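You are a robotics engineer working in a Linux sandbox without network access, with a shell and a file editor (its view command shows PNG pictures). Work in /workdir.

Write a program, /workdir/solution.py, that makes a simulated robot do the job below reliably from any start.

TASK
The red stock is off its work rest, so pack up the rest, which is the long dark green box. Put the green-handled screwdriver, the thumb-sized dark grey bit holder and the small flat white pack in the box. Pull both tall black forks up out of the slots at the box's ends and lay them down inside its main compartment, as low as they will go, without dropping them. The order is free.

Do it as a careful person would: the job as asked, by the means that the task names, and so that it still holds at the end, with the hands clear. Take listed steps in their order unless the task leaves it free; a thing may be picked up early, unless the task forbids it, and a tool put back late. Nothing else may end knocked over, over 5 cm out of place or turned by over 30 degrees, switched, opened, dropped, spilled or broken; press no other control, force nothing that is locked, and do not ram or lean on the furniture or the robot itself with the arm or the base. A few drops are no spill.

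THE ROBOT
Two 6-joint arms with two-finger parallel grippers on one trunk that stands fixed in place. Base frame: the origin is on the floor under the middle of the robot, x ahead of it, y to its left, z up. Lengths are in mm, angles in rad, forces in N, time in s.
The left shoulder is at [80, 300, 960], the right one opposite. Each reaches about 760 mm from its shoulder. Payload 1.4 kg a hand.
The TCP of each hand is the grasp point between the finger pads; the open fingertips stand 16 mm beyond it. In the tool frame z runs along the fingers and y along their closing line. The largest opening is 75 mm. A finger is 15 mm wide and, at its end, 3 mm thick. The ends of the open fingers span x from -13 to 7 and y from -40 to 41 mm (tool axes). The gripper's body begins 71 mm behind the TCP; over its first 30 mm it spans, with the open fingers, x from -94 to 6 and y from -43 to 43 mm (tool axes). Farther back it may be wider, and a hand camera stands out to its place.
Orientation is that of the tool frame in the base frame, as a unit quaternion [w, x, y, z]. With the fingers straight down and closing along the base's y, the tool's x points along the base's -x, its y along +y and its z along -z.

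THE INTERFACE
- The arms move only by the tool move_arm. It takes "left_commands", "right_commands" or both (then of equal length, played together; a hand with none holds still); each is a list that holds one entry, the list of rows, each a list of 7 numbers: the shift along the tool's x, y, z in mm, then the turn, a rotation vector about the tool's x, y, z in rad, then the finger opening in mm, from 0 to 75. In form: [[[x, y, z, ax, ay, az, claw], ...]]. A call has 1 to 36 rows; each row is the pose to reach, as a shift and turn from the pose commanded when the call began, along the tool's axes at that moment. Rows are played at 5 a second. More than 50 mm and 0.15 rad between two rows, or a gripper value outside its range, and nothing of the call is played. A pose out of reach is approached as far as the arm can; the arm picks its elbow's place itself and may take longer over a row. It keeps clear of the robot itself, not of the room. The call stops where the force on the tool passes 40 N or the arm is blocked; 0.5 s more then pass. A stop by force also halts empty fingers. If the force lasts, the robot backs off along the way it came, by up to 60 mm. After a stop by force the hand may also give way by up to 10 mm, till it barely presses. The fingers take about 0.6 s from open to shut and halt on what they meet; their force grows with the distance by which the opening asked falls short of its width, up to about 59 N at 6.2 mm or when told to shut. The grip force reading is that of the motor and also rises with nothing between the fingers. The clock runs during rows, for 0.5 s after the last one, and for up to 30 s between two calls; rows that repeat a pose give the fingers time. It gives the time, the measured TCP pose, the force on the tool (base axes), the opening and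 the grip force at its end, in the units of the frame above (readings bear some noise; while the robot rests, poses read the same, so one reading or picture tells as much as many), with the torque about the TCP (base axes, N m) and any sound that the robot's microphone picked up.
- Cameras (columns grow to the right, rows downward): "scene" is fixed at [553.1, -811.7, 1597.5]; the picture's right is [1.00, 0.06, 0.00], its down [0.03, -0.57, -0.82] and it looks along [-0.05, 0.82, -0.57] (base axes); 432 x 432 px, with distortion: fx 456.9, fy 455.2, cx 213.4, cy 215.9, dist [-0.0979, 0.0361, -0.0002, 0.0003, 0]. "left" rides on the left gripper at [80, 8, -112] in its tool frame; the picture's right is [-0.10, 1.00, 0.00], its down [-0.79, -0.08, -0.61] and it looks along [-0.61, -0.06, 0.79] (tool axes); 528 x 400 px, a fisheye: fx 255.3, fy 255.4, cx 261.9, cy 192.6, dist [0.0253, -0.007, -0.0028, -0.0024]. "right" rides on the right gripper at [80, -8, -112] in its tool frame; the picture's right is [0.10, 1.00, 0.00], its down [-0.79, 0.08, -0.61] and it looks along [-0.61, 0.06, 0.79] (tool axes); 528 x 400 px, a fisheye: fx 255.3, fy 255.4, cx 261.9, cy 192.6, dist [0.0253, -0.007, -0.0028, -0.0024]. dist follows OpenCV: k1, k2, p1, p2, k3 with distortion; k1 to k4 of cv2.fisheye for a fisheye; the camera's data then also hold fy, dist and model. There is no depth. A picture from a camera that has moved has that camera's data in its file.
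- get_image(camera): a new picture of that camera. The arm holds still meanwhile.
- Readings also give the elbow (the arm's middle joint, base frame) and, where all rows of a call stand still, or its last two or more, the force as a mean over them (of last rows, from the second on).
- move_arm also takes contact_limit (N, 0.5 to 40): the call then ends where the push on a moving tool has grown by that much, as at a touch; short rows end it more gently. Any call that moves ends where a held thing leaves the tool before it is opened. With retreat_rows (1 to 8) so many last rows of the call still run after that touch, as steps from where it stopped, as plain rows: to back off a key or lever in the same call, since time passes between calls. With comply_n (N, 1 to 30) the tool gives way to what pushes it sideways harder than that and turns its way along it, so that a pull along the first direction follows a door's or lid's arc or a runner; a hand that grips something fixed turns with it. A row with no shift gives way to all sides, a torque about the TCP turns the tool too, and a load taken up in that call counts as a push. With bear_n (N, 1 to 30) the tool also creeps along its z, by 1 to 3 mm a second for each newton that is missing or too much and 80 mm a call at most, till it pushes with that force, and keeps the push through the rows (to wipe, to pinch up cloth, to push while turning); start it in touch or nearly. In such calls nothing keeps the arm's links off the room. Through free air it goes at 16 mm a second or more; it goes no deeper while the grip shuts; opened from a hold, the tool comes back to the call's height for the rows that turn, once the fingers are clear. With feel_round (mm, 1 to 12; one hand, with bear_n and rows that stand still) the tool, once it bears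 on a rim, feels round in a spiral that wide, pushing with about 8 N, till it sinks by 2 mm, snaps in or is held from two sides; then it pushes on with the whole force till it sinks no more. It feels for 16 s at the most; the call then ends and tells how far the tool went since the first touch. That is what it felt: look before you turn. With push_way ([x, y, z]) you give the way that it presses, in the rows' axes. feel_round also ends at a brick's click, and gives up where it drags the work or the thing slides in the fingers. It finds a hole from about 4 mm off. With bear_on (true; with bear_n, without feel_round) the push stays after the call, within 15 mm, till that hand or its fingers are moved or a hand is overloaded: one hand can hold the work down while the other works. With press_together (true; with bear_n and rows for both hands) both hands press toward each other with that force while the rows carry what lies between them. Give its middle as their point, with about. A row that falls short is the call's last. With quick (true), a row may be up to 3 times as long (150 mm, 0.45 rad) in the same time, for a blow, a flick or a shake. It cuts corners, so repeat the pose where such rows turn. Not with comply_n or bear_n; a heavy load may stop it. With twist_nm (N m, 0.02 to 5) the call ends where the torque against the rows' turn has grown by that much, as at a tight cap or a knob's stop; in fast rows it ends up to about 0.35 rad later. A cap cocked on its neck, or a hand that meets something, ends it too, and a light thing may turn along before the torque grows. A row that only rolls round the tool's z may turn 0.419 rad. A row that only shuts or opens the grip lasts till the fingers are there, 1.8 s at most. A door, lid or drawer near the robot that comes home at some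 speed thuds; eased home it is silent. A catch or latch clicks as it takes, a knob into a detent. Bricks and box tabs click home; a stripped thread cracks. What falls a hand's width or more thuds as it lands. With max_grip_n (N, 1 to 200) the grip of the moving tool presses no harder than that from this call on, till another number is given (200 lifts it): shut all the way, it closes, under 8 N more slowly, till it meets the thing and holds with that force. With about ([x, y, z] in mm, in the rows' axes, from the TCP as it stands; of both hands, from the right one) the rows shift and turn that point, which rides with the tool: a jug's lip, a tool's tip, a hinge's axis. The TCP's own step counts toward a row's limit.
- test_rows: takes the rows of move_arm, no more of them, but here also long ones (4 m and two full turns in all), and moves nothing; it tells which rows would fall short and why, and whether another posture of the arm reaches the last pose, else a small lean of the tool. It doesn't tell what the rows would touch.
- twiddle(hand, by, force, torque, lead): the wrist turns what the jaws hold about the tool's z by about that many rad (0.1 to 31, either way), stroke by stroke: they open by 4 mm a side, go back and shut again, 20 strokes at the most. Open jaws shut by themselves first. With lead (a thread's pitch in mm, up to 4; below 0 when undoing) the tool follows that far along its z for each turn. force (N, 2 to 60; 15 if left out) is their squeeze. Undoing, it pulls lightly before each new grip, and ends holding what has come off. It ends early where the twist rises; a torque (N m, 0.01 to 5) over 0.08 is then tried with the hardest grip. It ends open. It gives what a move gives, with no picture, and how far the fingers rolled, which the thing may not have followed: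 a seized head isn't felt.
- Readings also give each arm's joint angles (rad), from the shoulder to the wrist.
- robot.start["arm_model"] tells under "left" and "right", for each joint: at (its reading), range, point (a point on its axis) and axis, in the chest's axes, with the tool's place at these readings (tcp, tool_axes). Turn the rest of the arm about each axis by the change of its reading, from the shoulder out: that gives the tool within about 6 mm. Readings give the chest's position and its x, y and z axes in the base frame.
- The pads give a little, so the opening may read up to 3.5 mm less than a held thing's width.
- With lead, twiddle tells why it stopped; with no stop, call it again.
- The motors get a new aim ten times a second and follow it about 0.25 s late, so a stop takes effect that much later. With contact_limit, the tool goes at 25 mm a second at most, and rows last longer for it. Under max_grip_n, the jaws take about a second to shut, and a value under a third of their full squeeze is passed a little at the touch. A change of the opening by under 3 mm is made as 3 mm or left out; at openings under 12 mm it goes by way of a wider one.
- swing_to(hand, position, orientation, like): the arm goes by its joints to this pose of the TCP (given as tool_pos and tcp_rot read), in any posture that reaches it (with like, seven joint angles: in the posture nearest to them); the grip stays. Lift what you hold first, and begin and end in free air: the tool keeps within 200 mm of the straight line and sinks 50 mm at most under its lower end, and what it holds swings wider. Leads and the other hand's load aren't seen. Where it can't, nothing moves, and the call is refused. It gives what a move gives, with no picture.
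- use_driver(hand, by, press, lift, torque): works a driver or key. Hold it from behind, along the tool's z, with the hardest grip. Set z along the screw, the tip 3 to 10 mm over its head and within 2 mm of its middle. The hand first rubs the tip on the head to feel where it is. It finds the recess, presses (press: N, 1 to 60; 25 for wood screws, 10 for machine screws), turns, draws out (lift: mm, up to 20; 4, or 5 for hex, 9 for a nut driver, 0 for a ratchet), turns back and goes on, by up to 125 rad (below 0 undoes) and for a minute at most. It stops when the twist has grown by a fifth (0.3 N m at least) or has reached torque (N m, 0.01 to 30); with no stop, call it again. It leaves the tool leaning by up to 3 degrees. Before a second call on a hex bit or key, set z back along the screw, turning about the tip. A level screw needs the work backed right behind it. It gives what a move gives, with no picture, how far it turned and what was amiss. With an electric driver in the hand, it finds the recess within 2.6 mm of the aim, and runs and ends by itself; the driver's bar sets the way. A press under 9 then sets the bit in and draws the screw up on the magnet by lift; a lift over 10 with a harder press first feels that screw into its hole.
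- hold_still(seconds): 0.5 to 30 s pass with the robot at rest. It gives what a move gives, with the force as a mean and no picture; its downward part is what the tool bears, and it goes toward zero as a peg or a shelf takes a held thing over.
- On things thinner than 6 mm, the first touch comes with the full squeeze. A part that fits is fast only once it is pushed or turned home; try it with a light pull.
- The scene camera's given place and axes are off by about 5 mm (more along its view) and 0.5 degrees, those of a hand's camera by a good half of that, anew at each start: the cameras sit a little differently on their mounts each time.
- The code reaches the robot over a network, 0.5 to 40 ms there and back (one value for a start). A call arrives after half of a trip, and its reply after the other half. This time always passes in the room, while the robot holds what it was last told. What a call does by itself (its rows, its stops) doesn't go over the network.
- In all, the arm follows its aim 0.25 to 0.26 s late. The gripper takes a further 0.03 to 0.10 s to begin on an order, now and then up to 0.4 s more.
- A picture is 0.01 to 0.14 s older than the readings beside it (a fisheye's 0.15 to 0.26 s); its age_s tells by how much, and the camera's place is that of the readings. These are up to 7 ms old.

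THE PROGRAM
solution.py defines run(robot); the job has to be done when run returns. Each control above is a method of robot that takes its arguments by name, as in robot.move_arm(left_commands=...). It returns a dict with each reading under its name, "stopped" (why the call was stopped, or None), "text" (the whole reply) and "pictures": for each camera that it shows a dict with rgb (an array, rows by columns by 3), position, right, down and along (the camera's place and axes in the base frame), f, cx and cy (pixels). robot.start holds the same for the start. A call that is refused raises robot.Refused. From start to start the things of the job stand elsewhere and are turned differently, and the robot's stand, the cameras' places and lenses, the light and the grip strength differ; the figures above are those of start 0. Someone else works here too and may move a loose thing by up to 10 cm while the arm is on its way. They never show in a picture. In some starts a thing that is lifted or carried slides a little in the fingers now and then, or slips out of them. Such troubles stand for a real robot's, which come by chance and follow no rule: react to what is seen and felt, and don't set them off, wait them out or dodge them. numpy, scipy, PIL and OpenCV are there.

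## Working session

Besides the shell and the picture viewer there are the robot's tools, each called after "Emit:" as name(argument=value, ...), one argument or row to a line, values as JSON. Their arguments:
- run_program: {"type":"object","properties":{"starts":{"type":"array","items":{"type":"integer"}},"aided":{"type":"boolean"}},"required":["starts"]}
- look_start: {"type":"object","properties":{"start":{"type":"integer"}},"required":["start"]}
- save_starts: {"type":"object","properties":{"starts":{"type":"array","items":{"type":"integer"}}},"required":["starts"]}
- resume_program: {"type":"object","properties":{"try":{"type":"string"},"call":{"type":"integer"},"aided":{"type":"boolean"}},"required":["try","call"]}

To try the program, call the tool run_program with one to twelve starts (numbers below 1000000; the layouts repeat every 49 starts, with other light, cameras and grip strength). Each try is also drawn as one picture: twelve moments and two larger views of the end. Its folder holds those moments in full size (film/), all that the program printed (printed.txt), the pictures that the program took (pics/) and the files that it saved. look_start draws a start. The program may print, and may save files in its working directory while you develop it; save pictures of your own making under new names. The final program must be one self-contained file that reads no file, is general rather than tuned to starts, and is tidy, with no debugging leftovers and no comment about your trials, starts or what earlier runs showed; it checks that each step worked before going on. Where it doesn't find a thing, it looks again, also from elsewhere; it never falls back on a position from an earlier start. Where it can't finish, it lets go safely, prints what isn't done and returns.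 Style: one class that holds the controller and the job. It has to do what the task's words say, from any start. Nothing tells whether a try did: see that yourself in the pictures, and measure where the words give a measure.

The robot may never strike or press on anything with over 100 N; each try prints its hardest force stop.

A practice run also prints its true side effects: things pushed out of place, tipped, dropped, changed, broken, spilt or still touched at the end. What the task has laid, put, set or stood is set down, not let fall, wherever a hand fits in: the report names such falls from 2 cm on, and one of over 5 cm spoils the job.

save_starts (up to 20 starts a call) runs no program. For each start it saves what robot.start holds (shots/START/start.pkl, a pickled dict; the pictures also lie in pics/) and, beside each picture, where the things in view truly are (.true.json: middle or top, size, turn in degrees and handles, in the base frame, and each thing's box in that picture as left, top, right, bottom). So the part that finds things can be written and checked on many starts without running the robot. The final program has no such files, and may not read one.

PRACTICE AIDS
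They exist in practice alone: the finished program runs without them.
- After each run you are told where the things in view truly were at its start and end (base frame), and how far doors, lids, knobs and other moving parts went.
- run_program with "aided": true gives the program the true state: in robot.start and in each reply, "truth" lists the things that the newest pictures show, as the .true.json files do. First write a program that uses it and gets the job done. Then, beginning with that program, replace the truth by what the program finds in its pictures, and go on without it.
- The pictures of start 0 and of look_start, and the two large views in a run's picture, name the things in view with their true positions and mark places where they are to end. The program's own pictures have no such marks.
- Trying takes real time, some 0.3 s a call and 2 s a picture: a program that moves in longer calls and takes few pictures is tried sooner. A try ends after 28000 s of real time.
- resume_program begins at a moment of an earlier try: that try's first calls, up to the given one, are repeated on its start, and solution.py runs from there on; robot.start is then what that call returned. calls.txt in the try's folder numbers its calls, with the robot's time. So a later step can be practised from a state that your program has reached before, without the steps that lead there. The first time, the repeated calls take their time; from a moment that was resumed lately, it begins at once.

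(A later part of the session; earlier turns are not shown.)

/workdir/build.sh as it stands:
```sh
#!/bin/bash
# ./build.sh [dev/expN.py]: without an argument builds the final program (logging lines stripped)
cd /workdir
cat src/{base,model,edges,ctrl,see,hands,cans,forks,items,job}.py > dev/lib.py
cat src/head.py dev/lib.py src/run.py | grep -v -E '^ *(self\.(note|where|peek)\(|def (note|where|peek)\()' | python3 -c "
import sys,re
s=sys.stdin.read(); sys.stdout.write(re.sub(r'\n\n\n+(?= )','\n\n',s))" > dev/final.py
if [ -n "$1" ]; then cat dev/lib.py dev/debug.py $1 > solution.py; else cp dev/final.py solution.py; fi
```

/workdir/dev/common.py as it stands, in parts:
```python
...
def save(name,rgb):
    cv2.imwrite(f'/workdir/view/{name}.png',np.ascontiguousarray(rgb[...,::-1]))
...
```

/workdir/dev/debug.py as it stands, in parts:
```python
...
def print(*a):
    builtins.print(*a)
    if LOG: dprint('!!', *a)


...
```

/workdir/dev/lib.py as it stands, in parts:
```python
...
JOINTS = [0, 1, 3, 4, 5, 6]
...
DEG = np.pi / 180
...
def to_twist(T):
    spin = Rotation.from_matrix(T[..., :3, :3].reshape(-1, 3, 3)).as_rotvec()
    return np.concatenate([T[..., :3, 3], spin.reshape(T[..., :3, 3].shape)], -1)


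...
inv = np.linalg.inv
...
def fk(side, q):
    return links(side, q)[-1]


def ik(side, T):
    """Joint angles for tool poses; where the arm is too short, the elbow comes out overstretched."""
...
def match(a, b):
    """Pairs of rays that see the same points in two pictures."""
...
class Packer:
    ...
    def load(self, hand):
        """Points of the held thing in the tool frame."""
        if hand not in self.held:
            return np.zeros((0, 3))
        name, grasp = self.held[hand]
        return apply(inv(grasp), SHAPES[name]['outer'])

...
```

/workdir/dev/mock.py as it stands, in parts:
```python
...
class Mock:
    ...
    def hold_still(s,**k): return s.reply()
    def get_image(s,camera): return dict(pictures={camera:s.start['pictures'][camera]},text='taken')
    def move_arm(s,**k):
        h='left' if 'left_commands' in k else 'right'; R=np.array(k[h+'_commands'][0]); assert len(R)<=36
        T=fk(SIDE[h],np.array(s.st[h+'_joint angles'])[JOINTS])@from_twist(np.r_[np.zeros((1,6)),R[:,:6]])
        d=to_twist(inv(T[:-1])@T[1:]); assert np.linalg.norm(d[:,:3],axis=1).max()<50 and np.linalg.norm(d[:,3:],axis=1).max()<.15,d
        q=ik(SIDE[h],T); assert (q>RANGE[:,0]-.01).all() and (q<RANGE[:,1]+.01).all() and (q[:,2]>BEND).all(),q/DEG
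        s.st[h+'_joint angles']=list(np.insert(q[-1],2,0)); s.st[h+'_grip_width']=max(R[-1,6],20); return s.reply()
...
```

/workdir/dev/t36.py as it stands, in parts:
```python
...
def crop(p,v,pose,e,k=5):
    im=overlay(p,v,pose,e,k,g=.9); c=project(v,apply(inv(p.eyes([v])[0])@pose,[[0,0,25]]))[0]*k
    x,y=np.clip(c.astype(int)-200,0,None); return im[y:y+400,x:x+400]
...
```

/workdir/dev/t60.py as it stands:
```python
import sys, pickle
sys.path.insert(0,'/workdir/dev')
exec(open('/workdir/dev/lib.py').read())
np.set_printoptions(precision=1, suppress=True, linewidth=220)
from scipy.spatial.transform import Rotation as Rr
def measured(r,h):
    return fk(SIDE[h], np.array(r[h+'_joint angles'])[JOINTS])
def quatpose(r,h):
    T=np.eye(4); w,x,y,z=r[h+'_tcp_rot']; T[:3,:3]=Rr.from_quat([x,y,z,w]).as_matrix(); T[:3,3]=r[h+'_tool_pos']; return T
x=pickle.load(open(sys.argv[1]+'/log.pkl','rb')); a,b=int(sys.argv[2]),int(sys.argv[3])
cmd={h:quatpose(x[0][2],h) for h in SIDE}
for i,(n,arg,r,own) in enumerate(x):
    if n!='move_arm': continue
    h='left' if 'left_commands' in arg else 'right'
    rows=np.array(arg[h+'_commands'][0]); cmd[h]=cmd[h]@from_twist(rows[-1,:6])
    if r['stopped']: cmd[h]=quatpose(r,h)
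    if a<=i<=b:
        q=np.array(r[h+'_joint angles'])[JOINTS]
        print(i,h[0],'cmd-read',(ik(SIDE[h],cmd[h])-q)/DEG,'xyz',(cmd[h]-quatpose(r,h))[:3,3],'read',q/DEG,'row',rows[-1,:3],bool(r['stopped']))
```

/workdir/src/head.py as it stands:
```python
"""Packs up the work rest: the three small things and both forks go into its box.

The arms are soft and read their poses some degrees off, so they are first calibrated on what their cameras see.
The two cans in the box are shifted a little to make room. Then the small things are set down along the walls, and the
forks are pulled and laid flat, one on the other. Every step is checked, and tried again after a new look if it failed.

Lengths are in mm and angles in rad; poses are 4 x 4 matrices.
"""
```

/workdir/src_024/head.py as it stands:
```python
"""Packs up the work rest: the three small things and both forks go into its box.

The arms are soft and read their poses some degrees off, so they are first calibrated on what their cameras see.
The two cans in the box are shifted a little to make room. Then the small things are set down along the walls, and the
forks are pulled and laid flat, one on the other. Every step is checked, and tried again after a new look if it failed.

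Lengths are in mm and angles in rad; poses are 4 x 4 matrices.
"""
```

```bash
cd /workdir; grep -E "room|look after (deg|wide|narrow)|release|= .*(fork|degr)|lowered|hand over" runs/024_start184/debug.txt | cut -c1-190 | tail -42; echo; grep -h -E "# room" runs/026_start993/debug.txt; for f in runs/024_* runs/026_*; do echo $f $(grep -E "# room" $f/debug.txt | tail -1); done; sed -n 60,100p src/model.py
```

```text
   = white degreaser can  [ 8. 23. 38.] {'yaw': -67.0, 'tilt': 90, 'foot_top_z': [908.0, 968.0]}
   = degreaser cap        [56. 43. 38.] {'yaw': -67.0, 'tilt': 90, 'foot_top_z': [908.0, 968.0]}
   # room 25.19205224735697 16.06233898227282 16.029902599450388 3.7564581342015795
   = white degreaser can  [ 6. 28. 38.] {'yaw': -72.0, 'tilt': 90, 'foot_top_z': [910.0, 966.0]}
   # look after degreaser 0.6363636363636364 [13.1 28.1 38. ] [0.9 0.3 0. ]
   = white degreaser can  [ 7. 26. 38.] {'yaw': -71.0, 'tilt': 90, 'foot_top_z': [908.0, 968.0]}
   = degreaser cap        [56. 43. 38.] {'yaw': -71.0, 'tilt': 90, 'foot_top_z': [908.0, 968.0]}
   # room 16.041016112267815 10.049071479817329 9.619966463214986 7.646236483385298
   = white degreaser can  [ 6. 28. 38.] {'yaw': -72.0, 'tilt': 90, 'foot_top_z': [909.0, 967.0]}
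   # look after degreaser 0.7424242424242424 [13.  28.3 38. ] [ 0.9  0.3 -0. ]
   = white degreaser can  [ 7. 26. 38.] {'yaw': -72.0, 'tilt': 90, 'foot_top_z': [908.0, 968.0]}
   = degreaser cap        [56. 43. 38.] {'yaw': -72.0, 'tilt': 90, 'foot_top_z': [908.0, 968.0]}
   # room 15.789359568228608 9.774962090399825 9.338366939033289 7.653076793354916
   # lowered 2.8242221500884463
   # lowered 7.164178879090611
   # lowered 2.452625302865425
   # lowered 1.8044379118799305
   # release wide fork right 1.0 -71.50186143925171 [ 2.6 40.  39.9 20.3 35.4  6.2 19.6 20.5  2.3] [[  10.  -122.5   24.5]]
   # release wide fork right -1.0 -84.93613744230905 [ 3.3 84.2 31.1  2.3 40.5 10.3 14.9 20.3  0.9] [[  15.  -110.    24.5]]
   # release wide fork left 1.0 -116.3630639984292 [  0.  148.2  35.3  19.6  38.8  29.2 -16.5  12.  -13.4] [[   0.  -122.5   24.5]]
   # release wide fork left -1.0 -1113.2947017254576 [  7.7 131.9  42.   -9.2  37.4  16.4 -22.2  -0.6  14.8] [[  35.  -115.    37.7]]
   # release wide fork left 1.0 -557.6395328395896 [  7.5 106.2  24.1   4.8  33.5   4.    0.9  -0.6  -0.8] [[  35. -120.   48.]]
   # release wide fork left -1.0 -3142.771406650882 [ 7.4 56.  22.7 39.  34.4  4.  -0.2  0.1 -0.8] [[  35.  -115.    37.7]]
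   # hand over -3.4435396740793607 [-57.7  49.5 193.1  -0.8   2.2  59.9]
   # release wide fork right 1.0 -69.31123184210614 [  2.5 135.7  30.5  44.   36.3   6.4  20.2  19.7   2.6] [[  10.  -122.5   24.5]]
   # release wide fork right -1.0 -81.86840615849545 [  3.2 108.9  26.2 -14.6  43.2   4.   14.7  22.9  -2.9] [[  15.  -110.    24.5]]
   # lowered 7.451948402325334
   = narrow rest fork     [  -2. -259.  165.] {'yaw': -90.0, 'tilt': 0, 'foot_top_z': [950.0, 1181.0]}
   = wide rest fork       [  31. -106.   69.] {'yaw': -167.0, 'tilt': 89, 'foot_top_z': [925.0, 1012.0]}
   # look after wide fork 0.58 [  21.4 -120.5   23.5] [-0.1  1.   0. ]
   = wide rest fork       [  24. -120.   24.] {'yaw': 119.0, 'tilt': 90, 'foot_top_z': [912.0, 937.0]}
   # release narrow fork left 1.0 -133.9292246156707 [  7.3 130.   31.6  17.3  19.9   4.   -5.9  12.3   4.8] [[  35.  -117.5   60.1]]
   # release narrow fork left -1.0 -134.12349321245011 [  6.8  48.6  37.9 -29.9  17.6   4.   -6.4  12.3  -2.8] [[ 30.  -92.5  60. ]]
   # release narrow fork right 1.0 -129.4378223410885 [  7.7 100.4  29.5  13.6  21.2   4.    5.1  16.   11.9] [[  35.  -117.5   60.1]]
   # release narrow fork right -1.0 -131.8795407602729 [  7.6  89.4  34.8  19.3  22.3   4.  -18.2   4.8  14.7] [[  35.  -102.5   54.7]]
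   # release narrow fork right 1.0 -129.34142592091382 [ 7.4 57.9 34.9 41.3 21.   4.   2.8 16.5  9.5] [[  35.  -117.5   60.1]]
   # release narrow fork right -1.0 -131.89137774406757 [ 6.5 61.  27.  -4.4 15.   4.  -1.1  9.   0. ] [[ 30.  -92.5  60. ]]
   # lowered 1.6833581471054415
   = narrow rest fork     [  43. -104.   85.] {'yaw': -13.0, 'tilt': 83, 'foot_top_z': [939.0, 1031.0]}
   = wide rest fork       [  24. -120.   24.] {'yaw': 129.0, 'tilt': 90, 'foot_top_z': [912.0, 937.0]}
   # look after narrow fork 0.4470588235294118 [  40.5 -121.7   51.9] [-0.1  1.   0.1]
   = narrow rest fork     [  39. -115.   55.] {'yaw': -14.0, 'tilt': 88, 'foot_top_z': [935.0, 975.0]}

   # room 46.04264153954526 40.04917549322795 32.69077454213029 0.08983667026919699
   # room 12.80145581271045 20.02808679172282 14.72169869813246 16.813595897233736
   # room 13.766422648613972 22.203029424831342 17.086015554744353 18.078751672356436
   # room 1.1012998797006688 9.303136230453028 4.097100514929927 17.868544783278036
runs/024_start139 # room -0.32292361072055087 5.105783481885567 3.9988326092757234 17.475893768397768
runs/024_start141 # room 6.524693265996849 6.16600089807055 5.078308625460146 14.201060037027542
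runs/024_start143 # room 0.8739960106115348 10.11423064310302 2.949256186585643 16.92951931130842
runs/024_start144 # room 1.653373785838724 2.8561538459495175 -1.5572823116655243 11.593075336683222
runs/024_start145 # room -1.6208612053693798 6.572388325176021 3.3325756897563608 18.103613369359458
runs/024_start148 # room 5.79294027851201 15.23097057788869 12.857748778620863 21.449741793217154
runs/024_start158 # room 4.1073333997878585 11.630145302526032 9.393880688836667 17.66732229514179
runs/024_start184 # room 15.789359568228608 9.774962090399825 9.338366939033289 7.653076793354916
runs/026_start1000 # room 13.160821254151081 4.492169934108411 6.145317237121013 5.718544488068611
runs/026_start1003 # room 4.418185387645657 8.09692077180597 4.230390584101087 12.988520286373374
runs/026_start993 # room 1.1012998797006688 9.303136230453028 4.097100514929927 17.868544783278036
    'narrow fork': [(54, 0), (56, 55), (52, 112), (47, 116), (47, 140), (39, 146), (39, 158), (51, 169), (47, 195),
                    (52, 225), (50, 231), (25, 231), (17, 172), (0, 135)]}


def edge_grasp(up, out, dip):
    """The tool's pose in a fork's frame when it reaches in over the near edge and holds the fork by its faces."""
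    return shift(-out, 0, up) @ turn('y', dip - np.pi / 2) @ DOWN


def tilted(pose, way, angle):
    """A lying fork's pose with its near edge raised about its far edge."""
    return pose @ shift(55, way * FORK_THICK / 2) @ turn('z', way * angle) @ shift(-55, -way * FORK_THICK / 2)


# The cans that are kept in the box: radius along their length.
CANS = {'degreaser': [(-62, 26), (62, 26)],
        'oil can': [(-69, 30.5), (46, 30.5), (58, 25), (65, 12), (71, 10), (72, 7), (87, 7)]}
CAN_SHIFT, CAN_TURN = 38.0, 21 * DEG  # the most that a can is moved and turned

# The small things about their middles.
SCREWDRIVER = [(-40, 8), (-36, 11.5), (-15, 12.5), (12, 11), (30, 7.5), (40, 9), (48, 7), (50, 2.5), (102, 2.5)]
BIT_HOLDER = [(-20, 9), (-17, 9.8), (6, 9.8), (11, 7.5), (12, 4.8), (32, 4.8)]
PACK = np.array([18.0, 7.0, 25.0])
# Where each may be held along its length.
ITEMS = {'screwdriver': (-22, 10), 'bit holder': (-8, 5), 'pack': (-17, 17)}
# Where they may go, across and along the box, best first: beside its walls, out of the forks' way.
ANYWHERE = (-85, 45), (-200, 190)
NEAR_WALL = [((-85, -45), (30, 190)), ((-85, -55), (-210, 30))]
ROOMS = {'screwdriver': [((20, 80), (-160, -60)), ANYWHERE], 'bit holder': NEAR_WALL, 'pack': NEAR_WALL}
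# How far from the planned place a thing may come to rest: along itself, sideways and in turn.
REACH = {'screwdriver': (40, 90, 0.7), 'bit holder': (15, 15, np.pi), 'pack': (15, 15, np.pi),
         'wide fork': (20, 40, 0.2), 'narrow fork': (20, 40, 0.2)}
GIVE = {'degreaser': (0, 5), 'screwdriver': (4, 0)}  # how far a fork wedges these round things aside
# The strip of bench between the robot and the box.
STRIP = np.stack(np.meshgrid(np.arange(-320, -60, 3.0), np.arange(-420, 330, 3.0), indexing='ij'), -1)

CELL = 2.5
GRID = np.stack(np.meshgrid(np.arange(-200, 200, CELL), np.arange(-370, 370, CELL), indexing='ij'), -1)
BOX_HEIGHTS = box_height(*np.moveaxis(GRID, -1, 0))
LEVELS = CELL * np.arange(76)
UNDER_RIM = (abs(GRID[..., :1]) > 106 + 0.2 * LEVELS) & (LEVELS < 90)
```

```bash
cd /workdir; grep -E "^(279|28[0-2]) " runs/021_start126/debug.txt | cut -c1-150; grep -E "^27[6-9] " runs/024_start141/debug.txt | cut -c1-150; grep -E "^40[6-9] " runs/024_start145/debug.txt | cut -c1-150
cat > dev/t62.py <<'E'
import re,glob,numpy as np
for f in sorted(glob.glob('/workdir/runs/0[12]*/debug.txt')):
    out={}
    for l in open(f):
        m=re.match(r' *(\d+) +\d+s ([lr]) n \d+ at \[(.*?)\] q \[(.*?)\] F \[(.*?)\]',l)
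        if m: out.setdefault(m[2],[]).append((float(m[4].split()[2]),int(m[1])))
    s=' '.join('%s:%s'%(h,[int(a) for a,_ in sorted(v)[:5]]) for h,v in out.items() if min(v)[0]<30)
    if s: print(f.split('/')[3],s, 'STOP' if 'passed its limit' in open(f).read() else '')
E
python3 dev/t62.py; python3 - <<'E'
import pickle
x=pickle.load(open('/workdir/runs/026_start1003/log.pkl','rb'))
print(x[0][2]['arm_model']['right'])
print(x[72][2]['text'][880:]); print(x[74][2]['text'][880:]); print(x[72][1])
E
```

```text
279  591s l n 5 at [-242.7  -99.4   38.3] q [52. 51. 42. 59. 92.  3.] F [-4.8, 6.4, -2.8] w 45.0 0.0  
280  592s l n 5 at [-241.9 -102.1   26.1] q [52. 62. 25. 70. 91.  4.] F [-3.6, 4.9, -1.0] w 45.0 0.1  
281  594s l n 3 at [-242.9 -102.2   26.8] q [52. 63. 21. 73. 92.  4.] F [-2.0, 3.1, -0.3] w 20.8 25.9  
282  599s l n 5 at [-244.4  -97.4   27.2] q [51. 53. 41. 60. 90.  4.] F [7.0, -10.4, 3.4] w 20.5 25.8  
276  844s r n 4 at [-24.7 -53.3 130.3] q [10. 54. 27. 67. 70. 83.] F [-9.0, -1.2, -3.7] w 0.0 45.1  
277  845s r n 4 at [-20.9 -53.2 116. ] q [10. 56. 27. 66. 69. 83.] F [2.4, 0.5, 1.4] w 0.0 45.3  
278  846s r n 3 at [-16.5 -51.1 103.7] q [10. 58. 27. 65. 68. 82.] F [7.6, 1.9, 1.7] w 0.0 44.7  
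279  847s r n 3 at [-15.3 -51.1  85. ] q [ 9. 57. 32. 61. 67. 82.] F [-7.9, -1.1, -2.6] w 0.0 44.6  
406 1182s l n 5 at [-12.9 -71.9  59.1] q [ 17.  58.  41.  42.  76. 112.] F [-8.8, 1.2, -1.0] w 50.9 0.1  
407 1183s l n 5 at [-15.3 -69.9  60.5] q [ 16.  59.  38.  45.  72. 112.] F [-6.5, 1.1, -0.9] w 62.6 0.1  
408 1185s l n 6 at [-17.3 -69.5  69.1] q [ 15.  64.  27.  53.  68. 112.] F [-12.8, 3.2, -1.5] w 74.7 0.1  
409 1186s l n 2 at [-18.7 -67.8  53. ] q [ 15.  65.  29.  52.  68. 112.] F [11.9, -3.0, 2.6] w 74.7 0.5  
016_start5 r:[27, 30, 31, 32, 32] 
017_start102 l:[28, 30, 32, 32, 32] 
017_start104 l:[28, 29, 30, 30, 30] 
017_start110 l:[28, 30, 30, 31, 31] 
017_start111 r:[29, 30, 30, 30, 31] 
018_start116 l:[29, 31, 31, 32, 32] 
018_start117 l:[27, 27, 27, 27, 33] 
018_start118 l:[29, 29, 32, 32, 32] 
018_start119 r:[27, 30, 31, 31, 31] 
018_start123 l:[28, 30, 31, 31, 31] 
020_start127 r:[26, 27, 27, 31, 32] 
020_start128 l:[28, 29, 29, 29, 29] 
021_start126 l:[21, 25, 31, 31, 32] r:[28, 29, 31, 31, 31] 
021_start132 l:[27, 27, 32, 32, 32] 
021_start138 l:[28, 29, 30, 30, 30] 
021_start166 l:[29, 30, 30, 30, 31] 
022_start11 r:[26, 27, 27, 28, 29] 
023_start1 l:[29, 30, 30, 31, 32] 
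023_start10 r:[29, 30, 32, 33, 34] 
023_start15 r:[16, 18, 19, 19, 19] 
024_start141 r:[27, 27, 27, 32, 33] 
024_start144 r:[29, 34, 34, 36, 36] 
024_start145 l:[27, 29, 31, 31, 32] 
026_start1000 l:[27, 28, 28, 28, 29] STOP
026_start1003 r:[29, 29, 30, 30, 30] STOP
026_start993 l:[29, 32, 33, 33, 33] 
{'at': [-0.27105, 0.12619, 0.0, 2.07624, 0.92886, 1.56591, -0.27803], 'range': [[-2.58309, 3.01942], [-1.53589, 2.05949], [0.0, 0.0], [0.03491, 3.05433], [-1.53589, 1.53589], [0.03491, 3.10669], [-2.05949, 2.05949]], 'point': [[60.0, -300.0, -40.9], [79.3, -305.3, 0.0], [79.3, -305.3, 0.0], [111.3, -314.2, 261.9], [335.9, -376.7, 165.7], [374.7, -387.5, 92.1], [337.1, -376.8, 56.4]], 'axis': [[0.0, 0.0, 1.0], [0.2677, 0.9635, 0.0], [0.0, 0.0, 0.0], [0.2677, 0.9635, 0.0], [0.2677, 0.9635, 0.0], [-0.9634, 0.2677, -0.0103], [0.0113, 0.002, -0.9999]], 'slides': [False, False, False, False, False, False, False], 'tcp': [294.6, -376.9, -75.1], 'tool_axes': [[-0.9999, -0.007, -0.0113], [-0.007, 1.0, 0.0019], [0.0113, 0.002, -0.9999]]}
it at 40 N (the readings are from after the stop); the commanded pose is now the measured one
N (the readings are from after the stop); the commanded pose is now the measured one
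{'right_commands': [[[0.0316794889367884, -3.9308191218233333, 3.059061931645516, 0.011897050866971546, -0.0038072928093091534, 0.004000708375583029, 0.0], [0.07098083337729122, -9.568024582164298, 7.384227844001003, 0.028885223413945966, -0.009164469603708782, 0.009666549295434389, 0.0], [-0.44601917703238314, -13.284489794421688, 10.311010183451401, 0.04045946443651793, -0.013445538719701562, 0.014160512047915972, 0.0], [-0.44601917703238314, -13.284489794421688, 10.311010183451401, 0.04045946443651793, -0.013445538719701562, 0.014160512047915972, 0.0]]]}
```

```bash
cd /workdir; python3 dev/t60.py runs/023_start15 1 700 | awk '{ if ($0 ~ /read \[ *-?[0-9.]+ +-?[0-9.]+ +(1[0-9]|2[0-9])\./) print }' | cut -c1-200 | head -20
cat > dev/exp9.py <<'E'


def run(robot):
    h = 'right'
    read = lambda r: np.array(r[h + '_joint angles'])[JOINTS]
    cmd = fk(-1, read(robot.start))
    def to(q, n):
        nonlocal cmd
        q0 = ik(-1, cmd)
        P = fk(-1, np.linspace(q0, q, n + 1)[1:])
        r = robot.move_arm(right_commands=[np.c_[to_twist(inv(cmd) @ P), [75] * n].tolist()])
        cmd = fk(-1, read(r)) if r['stopped'] else P[-1]
        return r
    np.set_printoptions(precision=1, suppress=True, linewidth=200)
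    to(np.array([-15, -20, 80, 70, 90, 0]) * DEG, 30)
    for base in ([-15, 40, 40, 60, 90, 0], [-15, 50, 40, 30, 78, 110]):
        to(np.array(base) * DEG, 36)
        for d in list(range(0, 27, 2)) + [22, 18, 14, 10, 6]:
            q = (np.array(base) + d * np.array([0, 0.49, -1, 0.51, 0, 0])) * DEG
            r = to(q, 2)
            a = read(r)
            b = read(robot.hold_still(seconds=1.0))
            builtins.print('%.0f' % (q[2] / DEG), ((a - q) / DEG)[1:4], ((b - q) / DEG)[1:4], 'dz %.0f' % (fk(-1, b) - fk(-1, q))[2, 3], r[h + '_wrist_force'], r['stopped'] or '', 'reach' in r['text'])
E
./build.sh dev/exp9.py
```

```text
72 r cmd-read [ 0.7  1.   2.4  0.9 -1.2  0.1] xyz [-13.2   6.9 -32.5] read [ 24.2  68.7  27.8  33.1  88.4 113. ] row [ 7.4 -4.2  3. ] False
73 r cmd-read [ 0.7  1.2  1.7  1.2 -0.8 -0. ] xyz [-11.4   5.5 -30.6] read [ 24.2  68.5  28.5  32.8  88.  113.1] row [-0.  0.  0.] False
74 r cmd-read [ 0.5  1.5  0.9  2.9 -0.9 -0.3] xyz [-13.8   3.6 -34.6] read [ 24.3  68.2  29.2  31.1  88.1 113.4] row [0. 0. 0.] False
91 r cmd-read [-0.2  2.9 -6.4  3.1 -0.3 -0. ] xyz [ 1.2 -1.7  3.2] read [  5.3  62.9  15.8  60.8  77.3 106.5] row [-2.8  6.3 14.6] False
92 r cmd-read [-0.3 -2.4  3.3 -2.2 -0.8 -0.1] xyz [-0.1 -1.8 11.1] read [  5.2  63.4  18.   58.   76.6 106.3] row [-0.9  0.2  6.5] False
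93 r cmd-read [-0.4  0.  -1.8  0.9 -0.6  0.1] xyz [ 0.1 -1.7 10.9] read [  4.9  60.6  25.5  52.6  75.2 106.7] row [-1.8 -0.5  4.8] False
94 r cmd-read [-0.3  0.1 -0.1  0.2 -0.6  0. ] xyz [ 0.  -2.8 -1.4] read [  4.6  63.8  19.8  54.8  73.8 107.3] row [-4.4 -4.  10.3] False
95 r cmd-read [-0.3  0.5 -2.1  0.9 -0.5  0. ] xyz [ 1.2 -2.1  6.8] read [  4.5  63.8  26.4  51.   73.  107.4] row [ -8.8 -14.2  20.2] False
96 r cmd-read [-0.3  0.3 -0.3  0.3 -0.7  0.1] xyz [-0.3 -1.1 -0. ] read [  4.4  66.1  21.2  52.8  71.9 108.7] row [1.5 1.4 2.2] False
97 r cmd-read [-0.2  2.2 -4.6  2.6 -0.7 -0.1] xyz [ 0.9 -1.4  1.4] read [  4.2  66.   26.9  50.1  69.3 108.4] row [ -7.2 -18.   18. ] False
105 r cmd-read [ 0.2 -0.9  1.  -0.6  0.1  0.2] xyz [-0.6  2.   5.3] read [  5.5  62.1  19.5  57.9  76.9 106.7] row [ 3.9  0.3 17. ] False
106 r cmd-read [ 0.1 -1.6  3.3 -2.2  0.1  0. ] xyz [0.5 0.8 1.1] read [  5.6  61.3  18.2  59.1  77.2 106.8] row [ 3.2  4.2 -8.1] False
107 r cmd-read [-0.2  0.6 -1.6  0.8 -0.4 -0.2] xyz [ 0.3 -0.5  3.1] read [  5.4  59.1  26.1  53.   76.6 106.4] row [-5.9 -2.2  9.9] False
108 r cmd-read [-0.4  1.8 -3.5  2.  -0.7 -0. ] xyz [ 0.1 -2.4 -0.4] read [  5.4  62.6  20.6  55.3  75.8 107. ] row [-3.1 -2.9  9. ] False
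109 r cmd-read [-0.3 -0.5  1.5 -0.8 -0.6 -0.1] xyz [ 0.2 -2.2 -2.4] read [  4.8  65.6  18.2  55.8  74.1 107.3] row [-8.  -7.1 14.3] False
110 r cmd-read [-0.3  0.7 -3.   1.5 -0.6 -0. ] xyz [ 1.1 -1.5 10.3] read [  4.8  63.5  27.3  50.2  73.3 107.7] row [-2.4 -5.4  9.5] False
111 r cmd-read [-0.2  0.4 -0.6  0.4 -0.2  0.3] xyz [ 0.4 -1.6 -1. ] read [  4.5  67.2  18.5  54.3  71.6 108.5] row [1.3 1.4 1.5] False
112 r cmd-read [-0.2 -0.9  3.2 -1.8 -0.6  0.2] xyz [-0.6 -0.2 -5.6] read [  4.5  69.5  18.5  54.7  69.5 108.7] row [ -7.1 -19.9  20.9] False
120 r cmd-read [ 0.   1.  -1.8  0.4 -0.2 -0.1] xyz [1.3 1.  0.3] read [  5.6  60.4  20.9  57.1  77.3 107.2] row [ 8.7  7.4 11.5] False
121 r cmd-read [-0.1  0.2 -0.4  0.  -0.2 -0.3] xyz [ 0.9 -0.9  0.2] read [  5.3  60.2  23.5  54.5  76.1 106.6] row [-4.3 -2.5  6.5] False
```

Emit:
run_program(
  starts=[1000],
  aided=true,
)

```text
start 1000: the program ran to its end; ended at 116 s after 79 calls; force stops 0; side effects: none; picture: runs/027_start1000/film.png
truly, at the start (base frame, mm): green hex driver middle [421.0, 286.0, 911.0], turned -90.0 degrees; green range box middle [680.0, 110.0, 957.0], turned -90.0 degrees; grey bit holder middle [456.0, 87.0, 926.0], turned 155.0 degrees; white patch pack middle [497.0, -26.0, 925.0], turned -66.0 degrees; narrow rest fork middle [678.0, -150.0, 1065.0], turned -90.0 degrees; wide rest fork middle [678.0, 363.0, 1059.0], turned -90.0 degrees; yellow rag middle [490.0, 565.0, 946.0], its own corners [[479.0, 496.0, 933.0], [476.0, 615.0, 902.0], [509.0, 614.0, 901.0], [538.0, 538.0, 972.0]], 42% lying open; bore solvent bottle middle [500.0, 550.0, 940.0], turned -90.0 degrees; top tool unit drawer middle [612.0, 515.0, 779.0], slid to 0.0 (shut 0.0, open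 475.0); job card middle [672.0, 680.0, 900.0], its own corners [[631.0, 741.0, 900.0], [637.0, 615.0, 900.0], [713.0, 619.0, 900.0], [707.0, 745.0, 900.0]], 100% lying open; right counter cupboard door middle [414.0, -382.0, 511.0], turned to 0.0 degrees (shut 0.0, open 108.0); steel parts tray middle [700.0, -370.0, 909.0], turned -94.0 degrees; second tool unit drawer middle [612.0, 515.0, 635.0], slid to 0.0 (shut 0.0, open 475.0)
truly, at the end (base frame, mm): green hex driver middle [421.0, 286.0, 911.0], turned -90.0 degrees; green range box middle [680.0, 110.0, 957.0], turned -90.0 degrees; grey bit holder middle [456.0, 87.0, 926.0], turned 155.0 degrees; white patch pack middle [497.0, -26.0, 925.0], turned -66.0 degrees; narrow rest fork middle [678.0, -150.0, 1065.0], turned -90.0 degrees; wide rest fork middle [678.0, 363.0, 1059.0], turned -90.0 degrees; steel parts tray middle [700.0, -370.0, 909.0], turned -94.0 degrees; yellow rag middle [490.0, 565.0, 946.0], its own corners [[479.0, 496.0, 933.0], [476.0, 615.0, 902.0], [509.0, 614.0, 901.0], [538.0, 538.0, 972.0]], 42% lying open; bore solvent bottle middle [500.0, 550.0, 940.0], turned -90.0 degrees; hex key middle [850.0, -400.0, 902.0], turned -90.0 degrees; scope ring nut middle [755.0, -555.0, 903.0], turned -110.0 degrees; scope ring nut middle [765.0, -595.0, 903.0], turned -70.0 degrees; rifle scope middle [725.0, -658.0, 929.0], turned -88.0 degrees; kitchen scale middle [885.0, -610.0, 909.0], turned -90.0 degrees; kitchen scale tare button middle [799.0, -665.0, 919.0], slid to -0.0 (shut 0.0, open 2.0); top tool unit drawer middle [612.0, 515.0, 779.0], slid to 0.0 (shut 0.0, open 475.0)
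truly, parts that move: top tool unit drawer slides from 0 (shut) to 475 (open) mm: 0 at the start, 0 to 0 on the way, 0 at the end; right counter cupboard door turns from 0 (shut) to 108 (open) degrees: 0 at the start, 0 to 0 on the way, 0 at the end; second tool unit drawer slides from 0 (shut) to 475 (open) mm: 0 at the start, 0 to 0 on the way, 0 at the end; screws drawer slides from 0 (shut) to 85 (open) mm: 0 at the start, 0 to 0 on the way, 0 at the end; springs drawer slides from 0 (shut) to 85 (open) mm: 0 at the start, 0 to 0 on the way, 0 at the end; kitchen scale tare button slides from 0 (shut) to 2 (open) mm: -0 at the start, -0 to -0 on the way, -0 at the end
dz 3 [-5.0, 0.5, -2.3]  False
38 [-0.8  1.  -0.6] [-0.8  1.  -0.6] dz 2 [-3.2, 1.1, -1.8]  False
36 [-0.9  1.  -0.6] [-0.9  1.  -0.6] dz 3 [-7.3, 2.9, -3.9]  False
34 [-0.8  0.9 -0.6] [-0.8  0.9 -0.6] dz 3 [-5.7, 1.8, -2.7]  False
32 [-0.9  1.  -0.6] [-0.9  1.  -0.6] dz 4 [-7.5, 1.6, -3.2]  False
30 [-0.8  0.8 -0.5] [-0.8  0.7 -0.5] dz 4 [-11.5, 2.9, -6.0]  False
28 [-0.4 -0.2 -0.1] [-0.4 -0.2 -0.1] dz 5 [-0.6, -0.7, 0.7]  False
26 [-0.5  0.1 -0.2] [-0.5  0.1 -0.2] dz 4 [-1.6, 0.9, 0.2]  False
24 [-0.1 -0.6  0.3] [-0.1 -0.5  0.1] dz 4 [1.7, -1.0, 1.5]  False
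22 [-1.1  1.5 -0.9] [-1.1  1.5 -0.9] dz 3 [1.3, -0.1, 1.5]  False
20 [-0.7  1.1 -0.4] [-0.7  0.7 -0.4] dz 3 [-2.2, 0.2, -0.7]  False
18 [-1.6  2.4 -1.3] [-1.6  2.4 -1.3] dz 4 [1.6, -0.8, 2.3]  False
16 [-2.5  4.4 -2.3] [-2.1  3.6 -1.8] dz 3 [1.7, -0.1, 1.1]  False
14 [-2.8  5.  -2.7] [-2.8  5.  -2.7] dz 3 [-3.9, 0.8, -1.4]  False
18 [-0.5 -0.  -0.2] [-0.5 -0.  -0.2] dz 5 [-3.4, 1.3, -0.8]  False
22 [0.5 0.1 0.2] [0.5 0.  0.2] dz -5 [0.6, -0.8, -0.5]  False
26 [-0.7  1.6 -1.4] [-0.7  1.6 -1.1] dz -1 [-5.1, 1.9, -2.9]  False
30 [-0.2  1.4 -0.9] [-0.1  1.3 -0.9] dz -5 [3.9, 0.3, 1.4]  False
34 [ 0.7  0.1 -0. ] [ 0.7  0.1 -0. ] dz -7 [9.0, -1.9, 5.0]  False
40 [-0.8 -0.3  0.3] [-0.7 -0.3  0.3] dz 9 [-2.2, 0.8, 0.9]  False
38 [-0.5  0.2 -0. ] [-0.5  0.2 -0. ] dz 4 [-8.5, 2.3, -1.6]  False
36 [-0.6  0.2 -0.1] [-0.6  0.1 -0.1] dz 6 [-7.2, 1.6, -1.8]  False
34 [-0.3 -0.  -0.2] [-0.3 -0.  -0.2] dz 5 [-10.1, 3.3, -3.7]  False
32 [-0.5  0.2 -0.1] [-0.5  0.2 -0.1] dz 5 [-11.3, 3.6, -3.8]  False
30 [-0.4 -0.2  0.1] [-0.4 -0.2  0.1] dz 6 [-4.7, 1.1, -1.4]  False
28 [-1.1  1.2 -0.6] [-1.   1.1 -0.6] dz 5 [-5.0, 0.4, -1.8]  False
26 [-0.4 -0.4  0. ] [-0.4 -0.3  0. ] dz 6 [3.7, -1.4, 2.7]  False
24 [-0.1 -0.8  0.5] [-0.1 -0.8  0.5] dz 6 [-1.6, 0.8, 0.8]  False
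22 [-0.7  1.1 -0.3] [-0.7  0.6 -0.2] dz 4 [-9.1, 2.5, -2.8]  False
20 [-1.7  2.6 -1.2] [-1.7  2.6 -1.2] dz 4 [0.7, -0.3, 0.6]  False
18 [-0.9  0.9 -0.4] [-1.   1.  -0.5] dz 5 [-7.9, 1.5, -1.6]  False
16 [-1.9  3.  -1.6] [-1.9  3.  -1.6] dz 4 [-4.2, 1.4, -0.3]  False
14 [-2.9  4.9 -2.6] [-2.9  4.9 -2.6] dz 5 [-4.3, 0.6, -0.8]  False
18 [-0.9  0.9 -0.5] [-0.9  0.9 -0.5] dz 5 [-3.7, 1.2, -0.3]  False
22 [ 1.1 -2.4  1.1] [ 1.2 -2.1  1.1] dz -1 [5.8, -1.1, 0.7]  False
26 [ 1.1 -1.5  0.8] [ 1.1 -1.4  0.8] dz -5 [-2.1, 1.4, -1.5]  False
30 [ 0.9 -0.7  0.2] [ 0.9 -0.2  0.1] dz -9 [9.1, -3.3, 1.6]  False
34 [ 1.  -0.2  0.1] [ 1.  -0.2  0.1] dz -11 [1.4, 0.4, -1.8]  False
```

```bash
cd /workdir; cat > dev/exp9.py <<'E'


def run(robot):
    h = 'right'
    np.set_printoptions(precision=1, suppress=True, linewidth=200)
    def show(tag, r):
        builtins.print(tag, '%.1f' % r['time'], np.array(r[h + '_joint angles'])[JOINTS] / DEG, r[h + '_tool_pos'], r[h + '_wrist_force'], r[h + '_moment'], r.get('stopped'))
    show('start', robot.start)
    for k in range(6):
        show('hold', robot.hold_still(seconds=0.5))
    for c in ('scene', 'right', 'left'):
        r = robot.get_image(camera=c)
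        for t in r.get('truth') or []:
            if 'can' in t['name'] or 'box' in t['name'] or 'wide' in t['name']: builtins.print(c, t['name'], t['centre'], t.get('tilt'), t.get('foot_top_z'))
    for k in range(3):
        show('zero', robot.move_arm(right_commands=[[[0.0] * 7] * 2]))
    for k in range(4):
        show('on', robot.move_arm(right_commands=[[[0, -3.3, 2.6, 0.01, -0.003, 0.0035, 0]] * 2]))
        show('hold', robot.hold_still(seconds=1.0))
    robot.get_image(camera='scene')
E
./build.sh dev/exp9.py; sed -n 68,73p runs/026_start1003/calls.txt
```

```text
68 174.3 s move_arm
69 175.6 s move_arm
70 176.7 s move_arm
71 177.8 s move_arm
72 179.0 s move_arm
73 180.5 s hold_still
```

Emit:
resume_program(
  try="026_start1003",
  call=71,
  aided=true,
)

```text
start 1003: the program ran to its end; ended at 197 s after 21 calls; force stops 1, the hardest at 40 N; side effects: oil spray is still touched; picture: runs/028_start1003/film.png
truly, at the start (base frame, mm): green hex driver middle [421.0, 86.0, 911.0], turned -90.0 degrees; green range box middle [680.0, -90.0, 957.0], turned -90.0 degrees; grey bit holder middle [401.0, -87.0, 926.0], turned -20.0 degrees; white patch pack middle [404.0, -250.0, 925.0], turned 46.0 degrees; narrow rest fork middle [678.0, -350.0, 1065.0], turned -90.0 degrees; wide rest fork middle [678.0, 163.0, 1059.0], turned -90.0 degrees; yellow rag middle [490.0, 365.0, 946.0], its own corners [[479.0, 296.0, 933.0], [476.0, 415.0, 902.0], [509.0, 414.0, 901.0], [538.0, 338.0, 972.0]], 42% lying open; bore solvent bottle middle [500.0, 350.0, 940.0], turned -90.0 degrees; top tool unit drawer middle [612.0, 315.0, 779.0], slid to 0.0 (shut 0.0, open 475.0); second tool unit drawer middle [612.0, 315.0, 635.0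], slid to 0.0 (shut 0.0, open 475.0); job card middle [672.0, 480.0, 900.0], its own corners [[631.0, 541.0, 900.0], [637.0, 415.0, 900.0], [713.0, 419.0, 900.0], [707.0, 545.0, 900.0]], 100% lying open; left counter cupboard door middle [414.0, -186.0, 511.0], turned to 0.0 degrees (shut 0.0, open 108.0); right counter cupboard door middle [414.0, -582.0, 511.0], turned to 0.0 degrees (shut 0.0, open 108.0)
truly, at the end (base frame, mm): green hex driver middle [421.0, 86.0, 911.0], turned -90.0 degrees; green range box middle [680.0, -90.0, 957.0], turned -90.0 degrees; grey bit holder middle [401.0, -87.0, 926.0], turned -20.0 degrees; white patch pack middle [404.0, -250.0, 925.0], turned 46.0 degrees; narrow rest fork middle [678.0, -349.0, 1065.0], turned -90.0 degrees; wide rest fork middle [678.0, 164.0, 1059.0], turned -90.0 degrees; gun oil spray can middle [683.0, 57.0, 942.0], turned -1.0 degrees; oil spray button middle [682.0, -22.0, 942.0], slid to -0.0 (shut 0.0, open 3.0); flat black jag case middle [756.0, 41.0, 923.0], turned -90.0 degrees; white degreaser can middle [701.0, -86.0, 938.0], turned -72.0 degrees; degreaser cap middle [750.0, -70.0, 938.0], turned -72.0 degrees; yellow rag middle [490.0, 365.0, 946.0], its own corners [[479.0, 296.0, 933.0], [476.0, 415.0, 902.0], [509.0, 414.0, 901.0], [538.0, 338.0, 972.0]], 42% lying open; bore solvent bottle middle [500.0, 350.0, 940.0], turned -90.0 degrees; red cheek piece middle [941.0, 245.0, 914.0], turned 3.0 degrees; top tool unit drawer middle [612.0, 315.0, 779.0], slid to 0.0 (shut 0.0, open 475.0); crumpled foil wad middle [1050.0, -100.0, 928.0], turned -90.0 degrees
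truly, parts that move: top tool unit drawer slides from 0 (shut) to 475 (open) mm: 0 at the start, 0 to 0 on the way, 0 at the end; second tool unit drawer slides from 0 (shut) to 475 (open) mm: 0 at the start, 0 to 0 on the way, 0 at the end; left counter cupboard door turns from 0 (shut) to 108 (open) degrees: 0 at the start, 0 to 0 on the way, 0 at the end; right counter cupboard door turns from 0 (shut) to 108 (open) degrees: 0 at the start, 0 to 0 on the way, 0 at the end; oil spray button slides from 0 (shut) to 3 (open) mm: -0 at the start, -0 to -0 on the way, -0 at the end
5  28.2  36.   77.5 113.1] [679.5, 23.5, 980.6] [-13.3, -4.4, -2.4] [-0.05, -0.15, -0.04] None
hold 182.9 [ 21.4  65.6  28.2  36.   77.5 113.1] [679.5, 23.5, 980.6] [-12.3, -5.2, -1.7] [-0.01, -0.13, -0.02] None
hold 183.9 [ 21.4  65.6  28.2  36.1  77.5 113.1] [679.5, 23.5, 980.6] [-12.2, -5.2, -0.7] [-0.03, -0.12, -0.03] None
scene green range box [680.0, -90.0, 957.0] 0 [900.0, 1015.0]
scene wide rest fork [678.0, 164.0, 1059.0] 0 [950.0, 1168.0]
scene gun oil spray can [680.0, 55.0, 942.0] 90 [908.0, 976.0]
scene white degreaser can [700.0, -86.0, 938.0] 90 [902.0, 974.0]
right green range box [680.0, -90.0, 957.0] 0 [900.0, 1015.0]
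right wide rest fork [678.0, 164.0, 1059.0] 0 [950.0, 1168.0]
right gun oil spray can [680.0, 55.0, 942.0] 90 [908.0, 976.0]
right white degreaser can [700.0, -86.0, 938.0] 90 [902.0, 974.0]
left green range box [680.0, -90.0, 957.0] 0 [900.0, 1015.0]
left wide rest fork [678.0, 164.0, 1059.0] 0 [950.0, 1168.0]
left gun oil spray can [680.0, 55.0, 942.0] 90 [908.0, 976.0]
left white degreaser can [700.0, -86.0, 938.0] 90 [902.0, 974.0]
zero 184.9 [ 21.4  65.6  28.1  36.1  77.5 113.1] [679.5, 23.5, 980.6] [-12.5, -5.1, -1.6] [-0.06, -0.16, -0.01] None
zero 185.8 [ 21.4  65.6  28.1  36.1  77.5 113.1] [679.5, 23.5, 980.6] [-12.8, -5.1, -2.4] [-0.09, -0.11, -0.04] None
zero 186.8 [ 21.4  65.6  28.1  36.1  77.5 113.1] [679.5, 23.5, 980.6] [-12.0, -4.0, -2.0] [-0.06, -0.1, -0.04] None
on 187.7 [ 21.5  65.3  28.5  35.3  77.5 113.1] [679.7, 25.7, 983.6] [-22.2, -9.1, -2.6] [-0.79, 0.27, -0.31] None
hold 189.2 [ 21.5  65.4  28.8  35.4  77.5 113.1] [679.2, 25.3, 980.0] [-31.5, -13.7, -4.9] [-0.55, 0.16, -0.17] None
on 190.2 [ 21.5  67.2  27.4  36.5  77.7 112.8] [679.3, 24.7, 965.1] [12.7, 4.7, 1.6] [-0.16, 0.13, -0.09] stopped in row 2 (right hand): the force on the tool passed its limit at 40 N (the readings are from after the stop); the commanded pose is now the measured one
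hold 191.7 [ 21.5  65.7  28.2  35.2  77.6 112.9] [680.8, 25.0, 981.2] [12.0, 4.0, 3.1] [-0.31, 0.18, -0.11] None
on 192.6 [ 21.5  65.   29.8  34.4  77.6 112.9] [679.7, 25.0, 980.2] [-9.0, -3.6, -2.1] [-0.09, -0.09, -0.03] None
hold 194.1 [ 21.5  65.   29.8  34.4  77.6 112.9] [679.7, 25.1, 980.5] [-5.0, -1.9, -2.2] [0.0, -0.12, 0.04] None
on 195.1 [ 21.6  65.2  29.3  34.7  77.7 113. ] [679.6, 25.6, 980.3] [-11.5, -5.4, -2.2] [0.03, -0.16, 0.06] None
hold 196.6 [ 21.6  65.3  29.2  34.7  77.7 113. ] [679.6, 25.6, 980.3] [-12.1, -4.4, -2.6] [0.06, -0.11, 0.09] None
```

```bash
cd /workdir; ./build.sh; head -8 runs/028_start1003/printed.txt; ls runs/028_start1003/pics; python3 -c "
from PIL import Image
import glob
fs=sorted(glob.glob('runs/028_start1003/pics/*.png'))[-4:-1]
print(fs)
W=Image.new('RGB',(1700,800))
a=Image.open(fs[0]).convert('RGB'); W.paste(a.crop((60,120,330,390)).resize((800,800),Image.BICUBIC),(0,0))
W.paste(Image.open(fs[1]).convert('RGB').resize((900,682),Image.BICUBIC).point(lambda v:int(255*(v/255)**.6)),(800,0))
W.save('view/s1003.png')"
```

```text
start 177.8 [ 21.4  64.8  28.1  35.   77.5 112.6] [681.2, 24.2, 994.0] [-13.7, -4.6, -0.3] [-0.37, 0.03, 0.13] None
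hold 178.8 [ 21.4  65.5  28.3  36.   77.5 113.1] [679.5, 23.4, 980.5] [-13.5, -4.8, -2.5] [-0.01, -0.12, 0.0] None
hold 179.8 [ 21.4  65.5  28.3  36.   77.5 113.1] [679.5, 23.5, 980.5] [-13.6, -5.0, -2.5] [-0.07, -0.13, -0.01] None
hold 180.9 [ 21.4  65.5  28.2  36.   77.5 113.1] [679.5, 23.5, 980.6] [-13.3, -6.0, -2.8] [-0.03, -0.15, -0.02] None
hold 181.9 [ 21.4  65.5  28.2  36.   77.5 113.1] [679.5, 23.5, 980.6] [-13.3, -4.4, -2.4] [-0.05, -0.15, -0.04] None
hold 182.9 [ 21.4  65.6  28.2  36.   77.5 113.1] [679.5, 23.5, 980.6] [-12.3, -5.2, -1.7] [-0.01, -0.13, -0.02] None
hold 183.9 [ 21.4  65.6  28.2  36.1  77.5 113.1] [679.5, 23.5, 980.6] [-12.2, -5.2, -0.7] [-0.03, -0.12, -0.03] None
scene green range box [680.0, -90.0, 957.0] 0 [900.0, 1015.0]
100_scene.json
100_scene.png
101_right.json
101_right.png
102_left.json
102_left.png
115_scene.json
115_scene.png
['runs/028_start1003/pics/100_scene.png', 'runs/028_start1003/pics/101_right.png', 'runs/028_start1003/pics/102_left.png']
```

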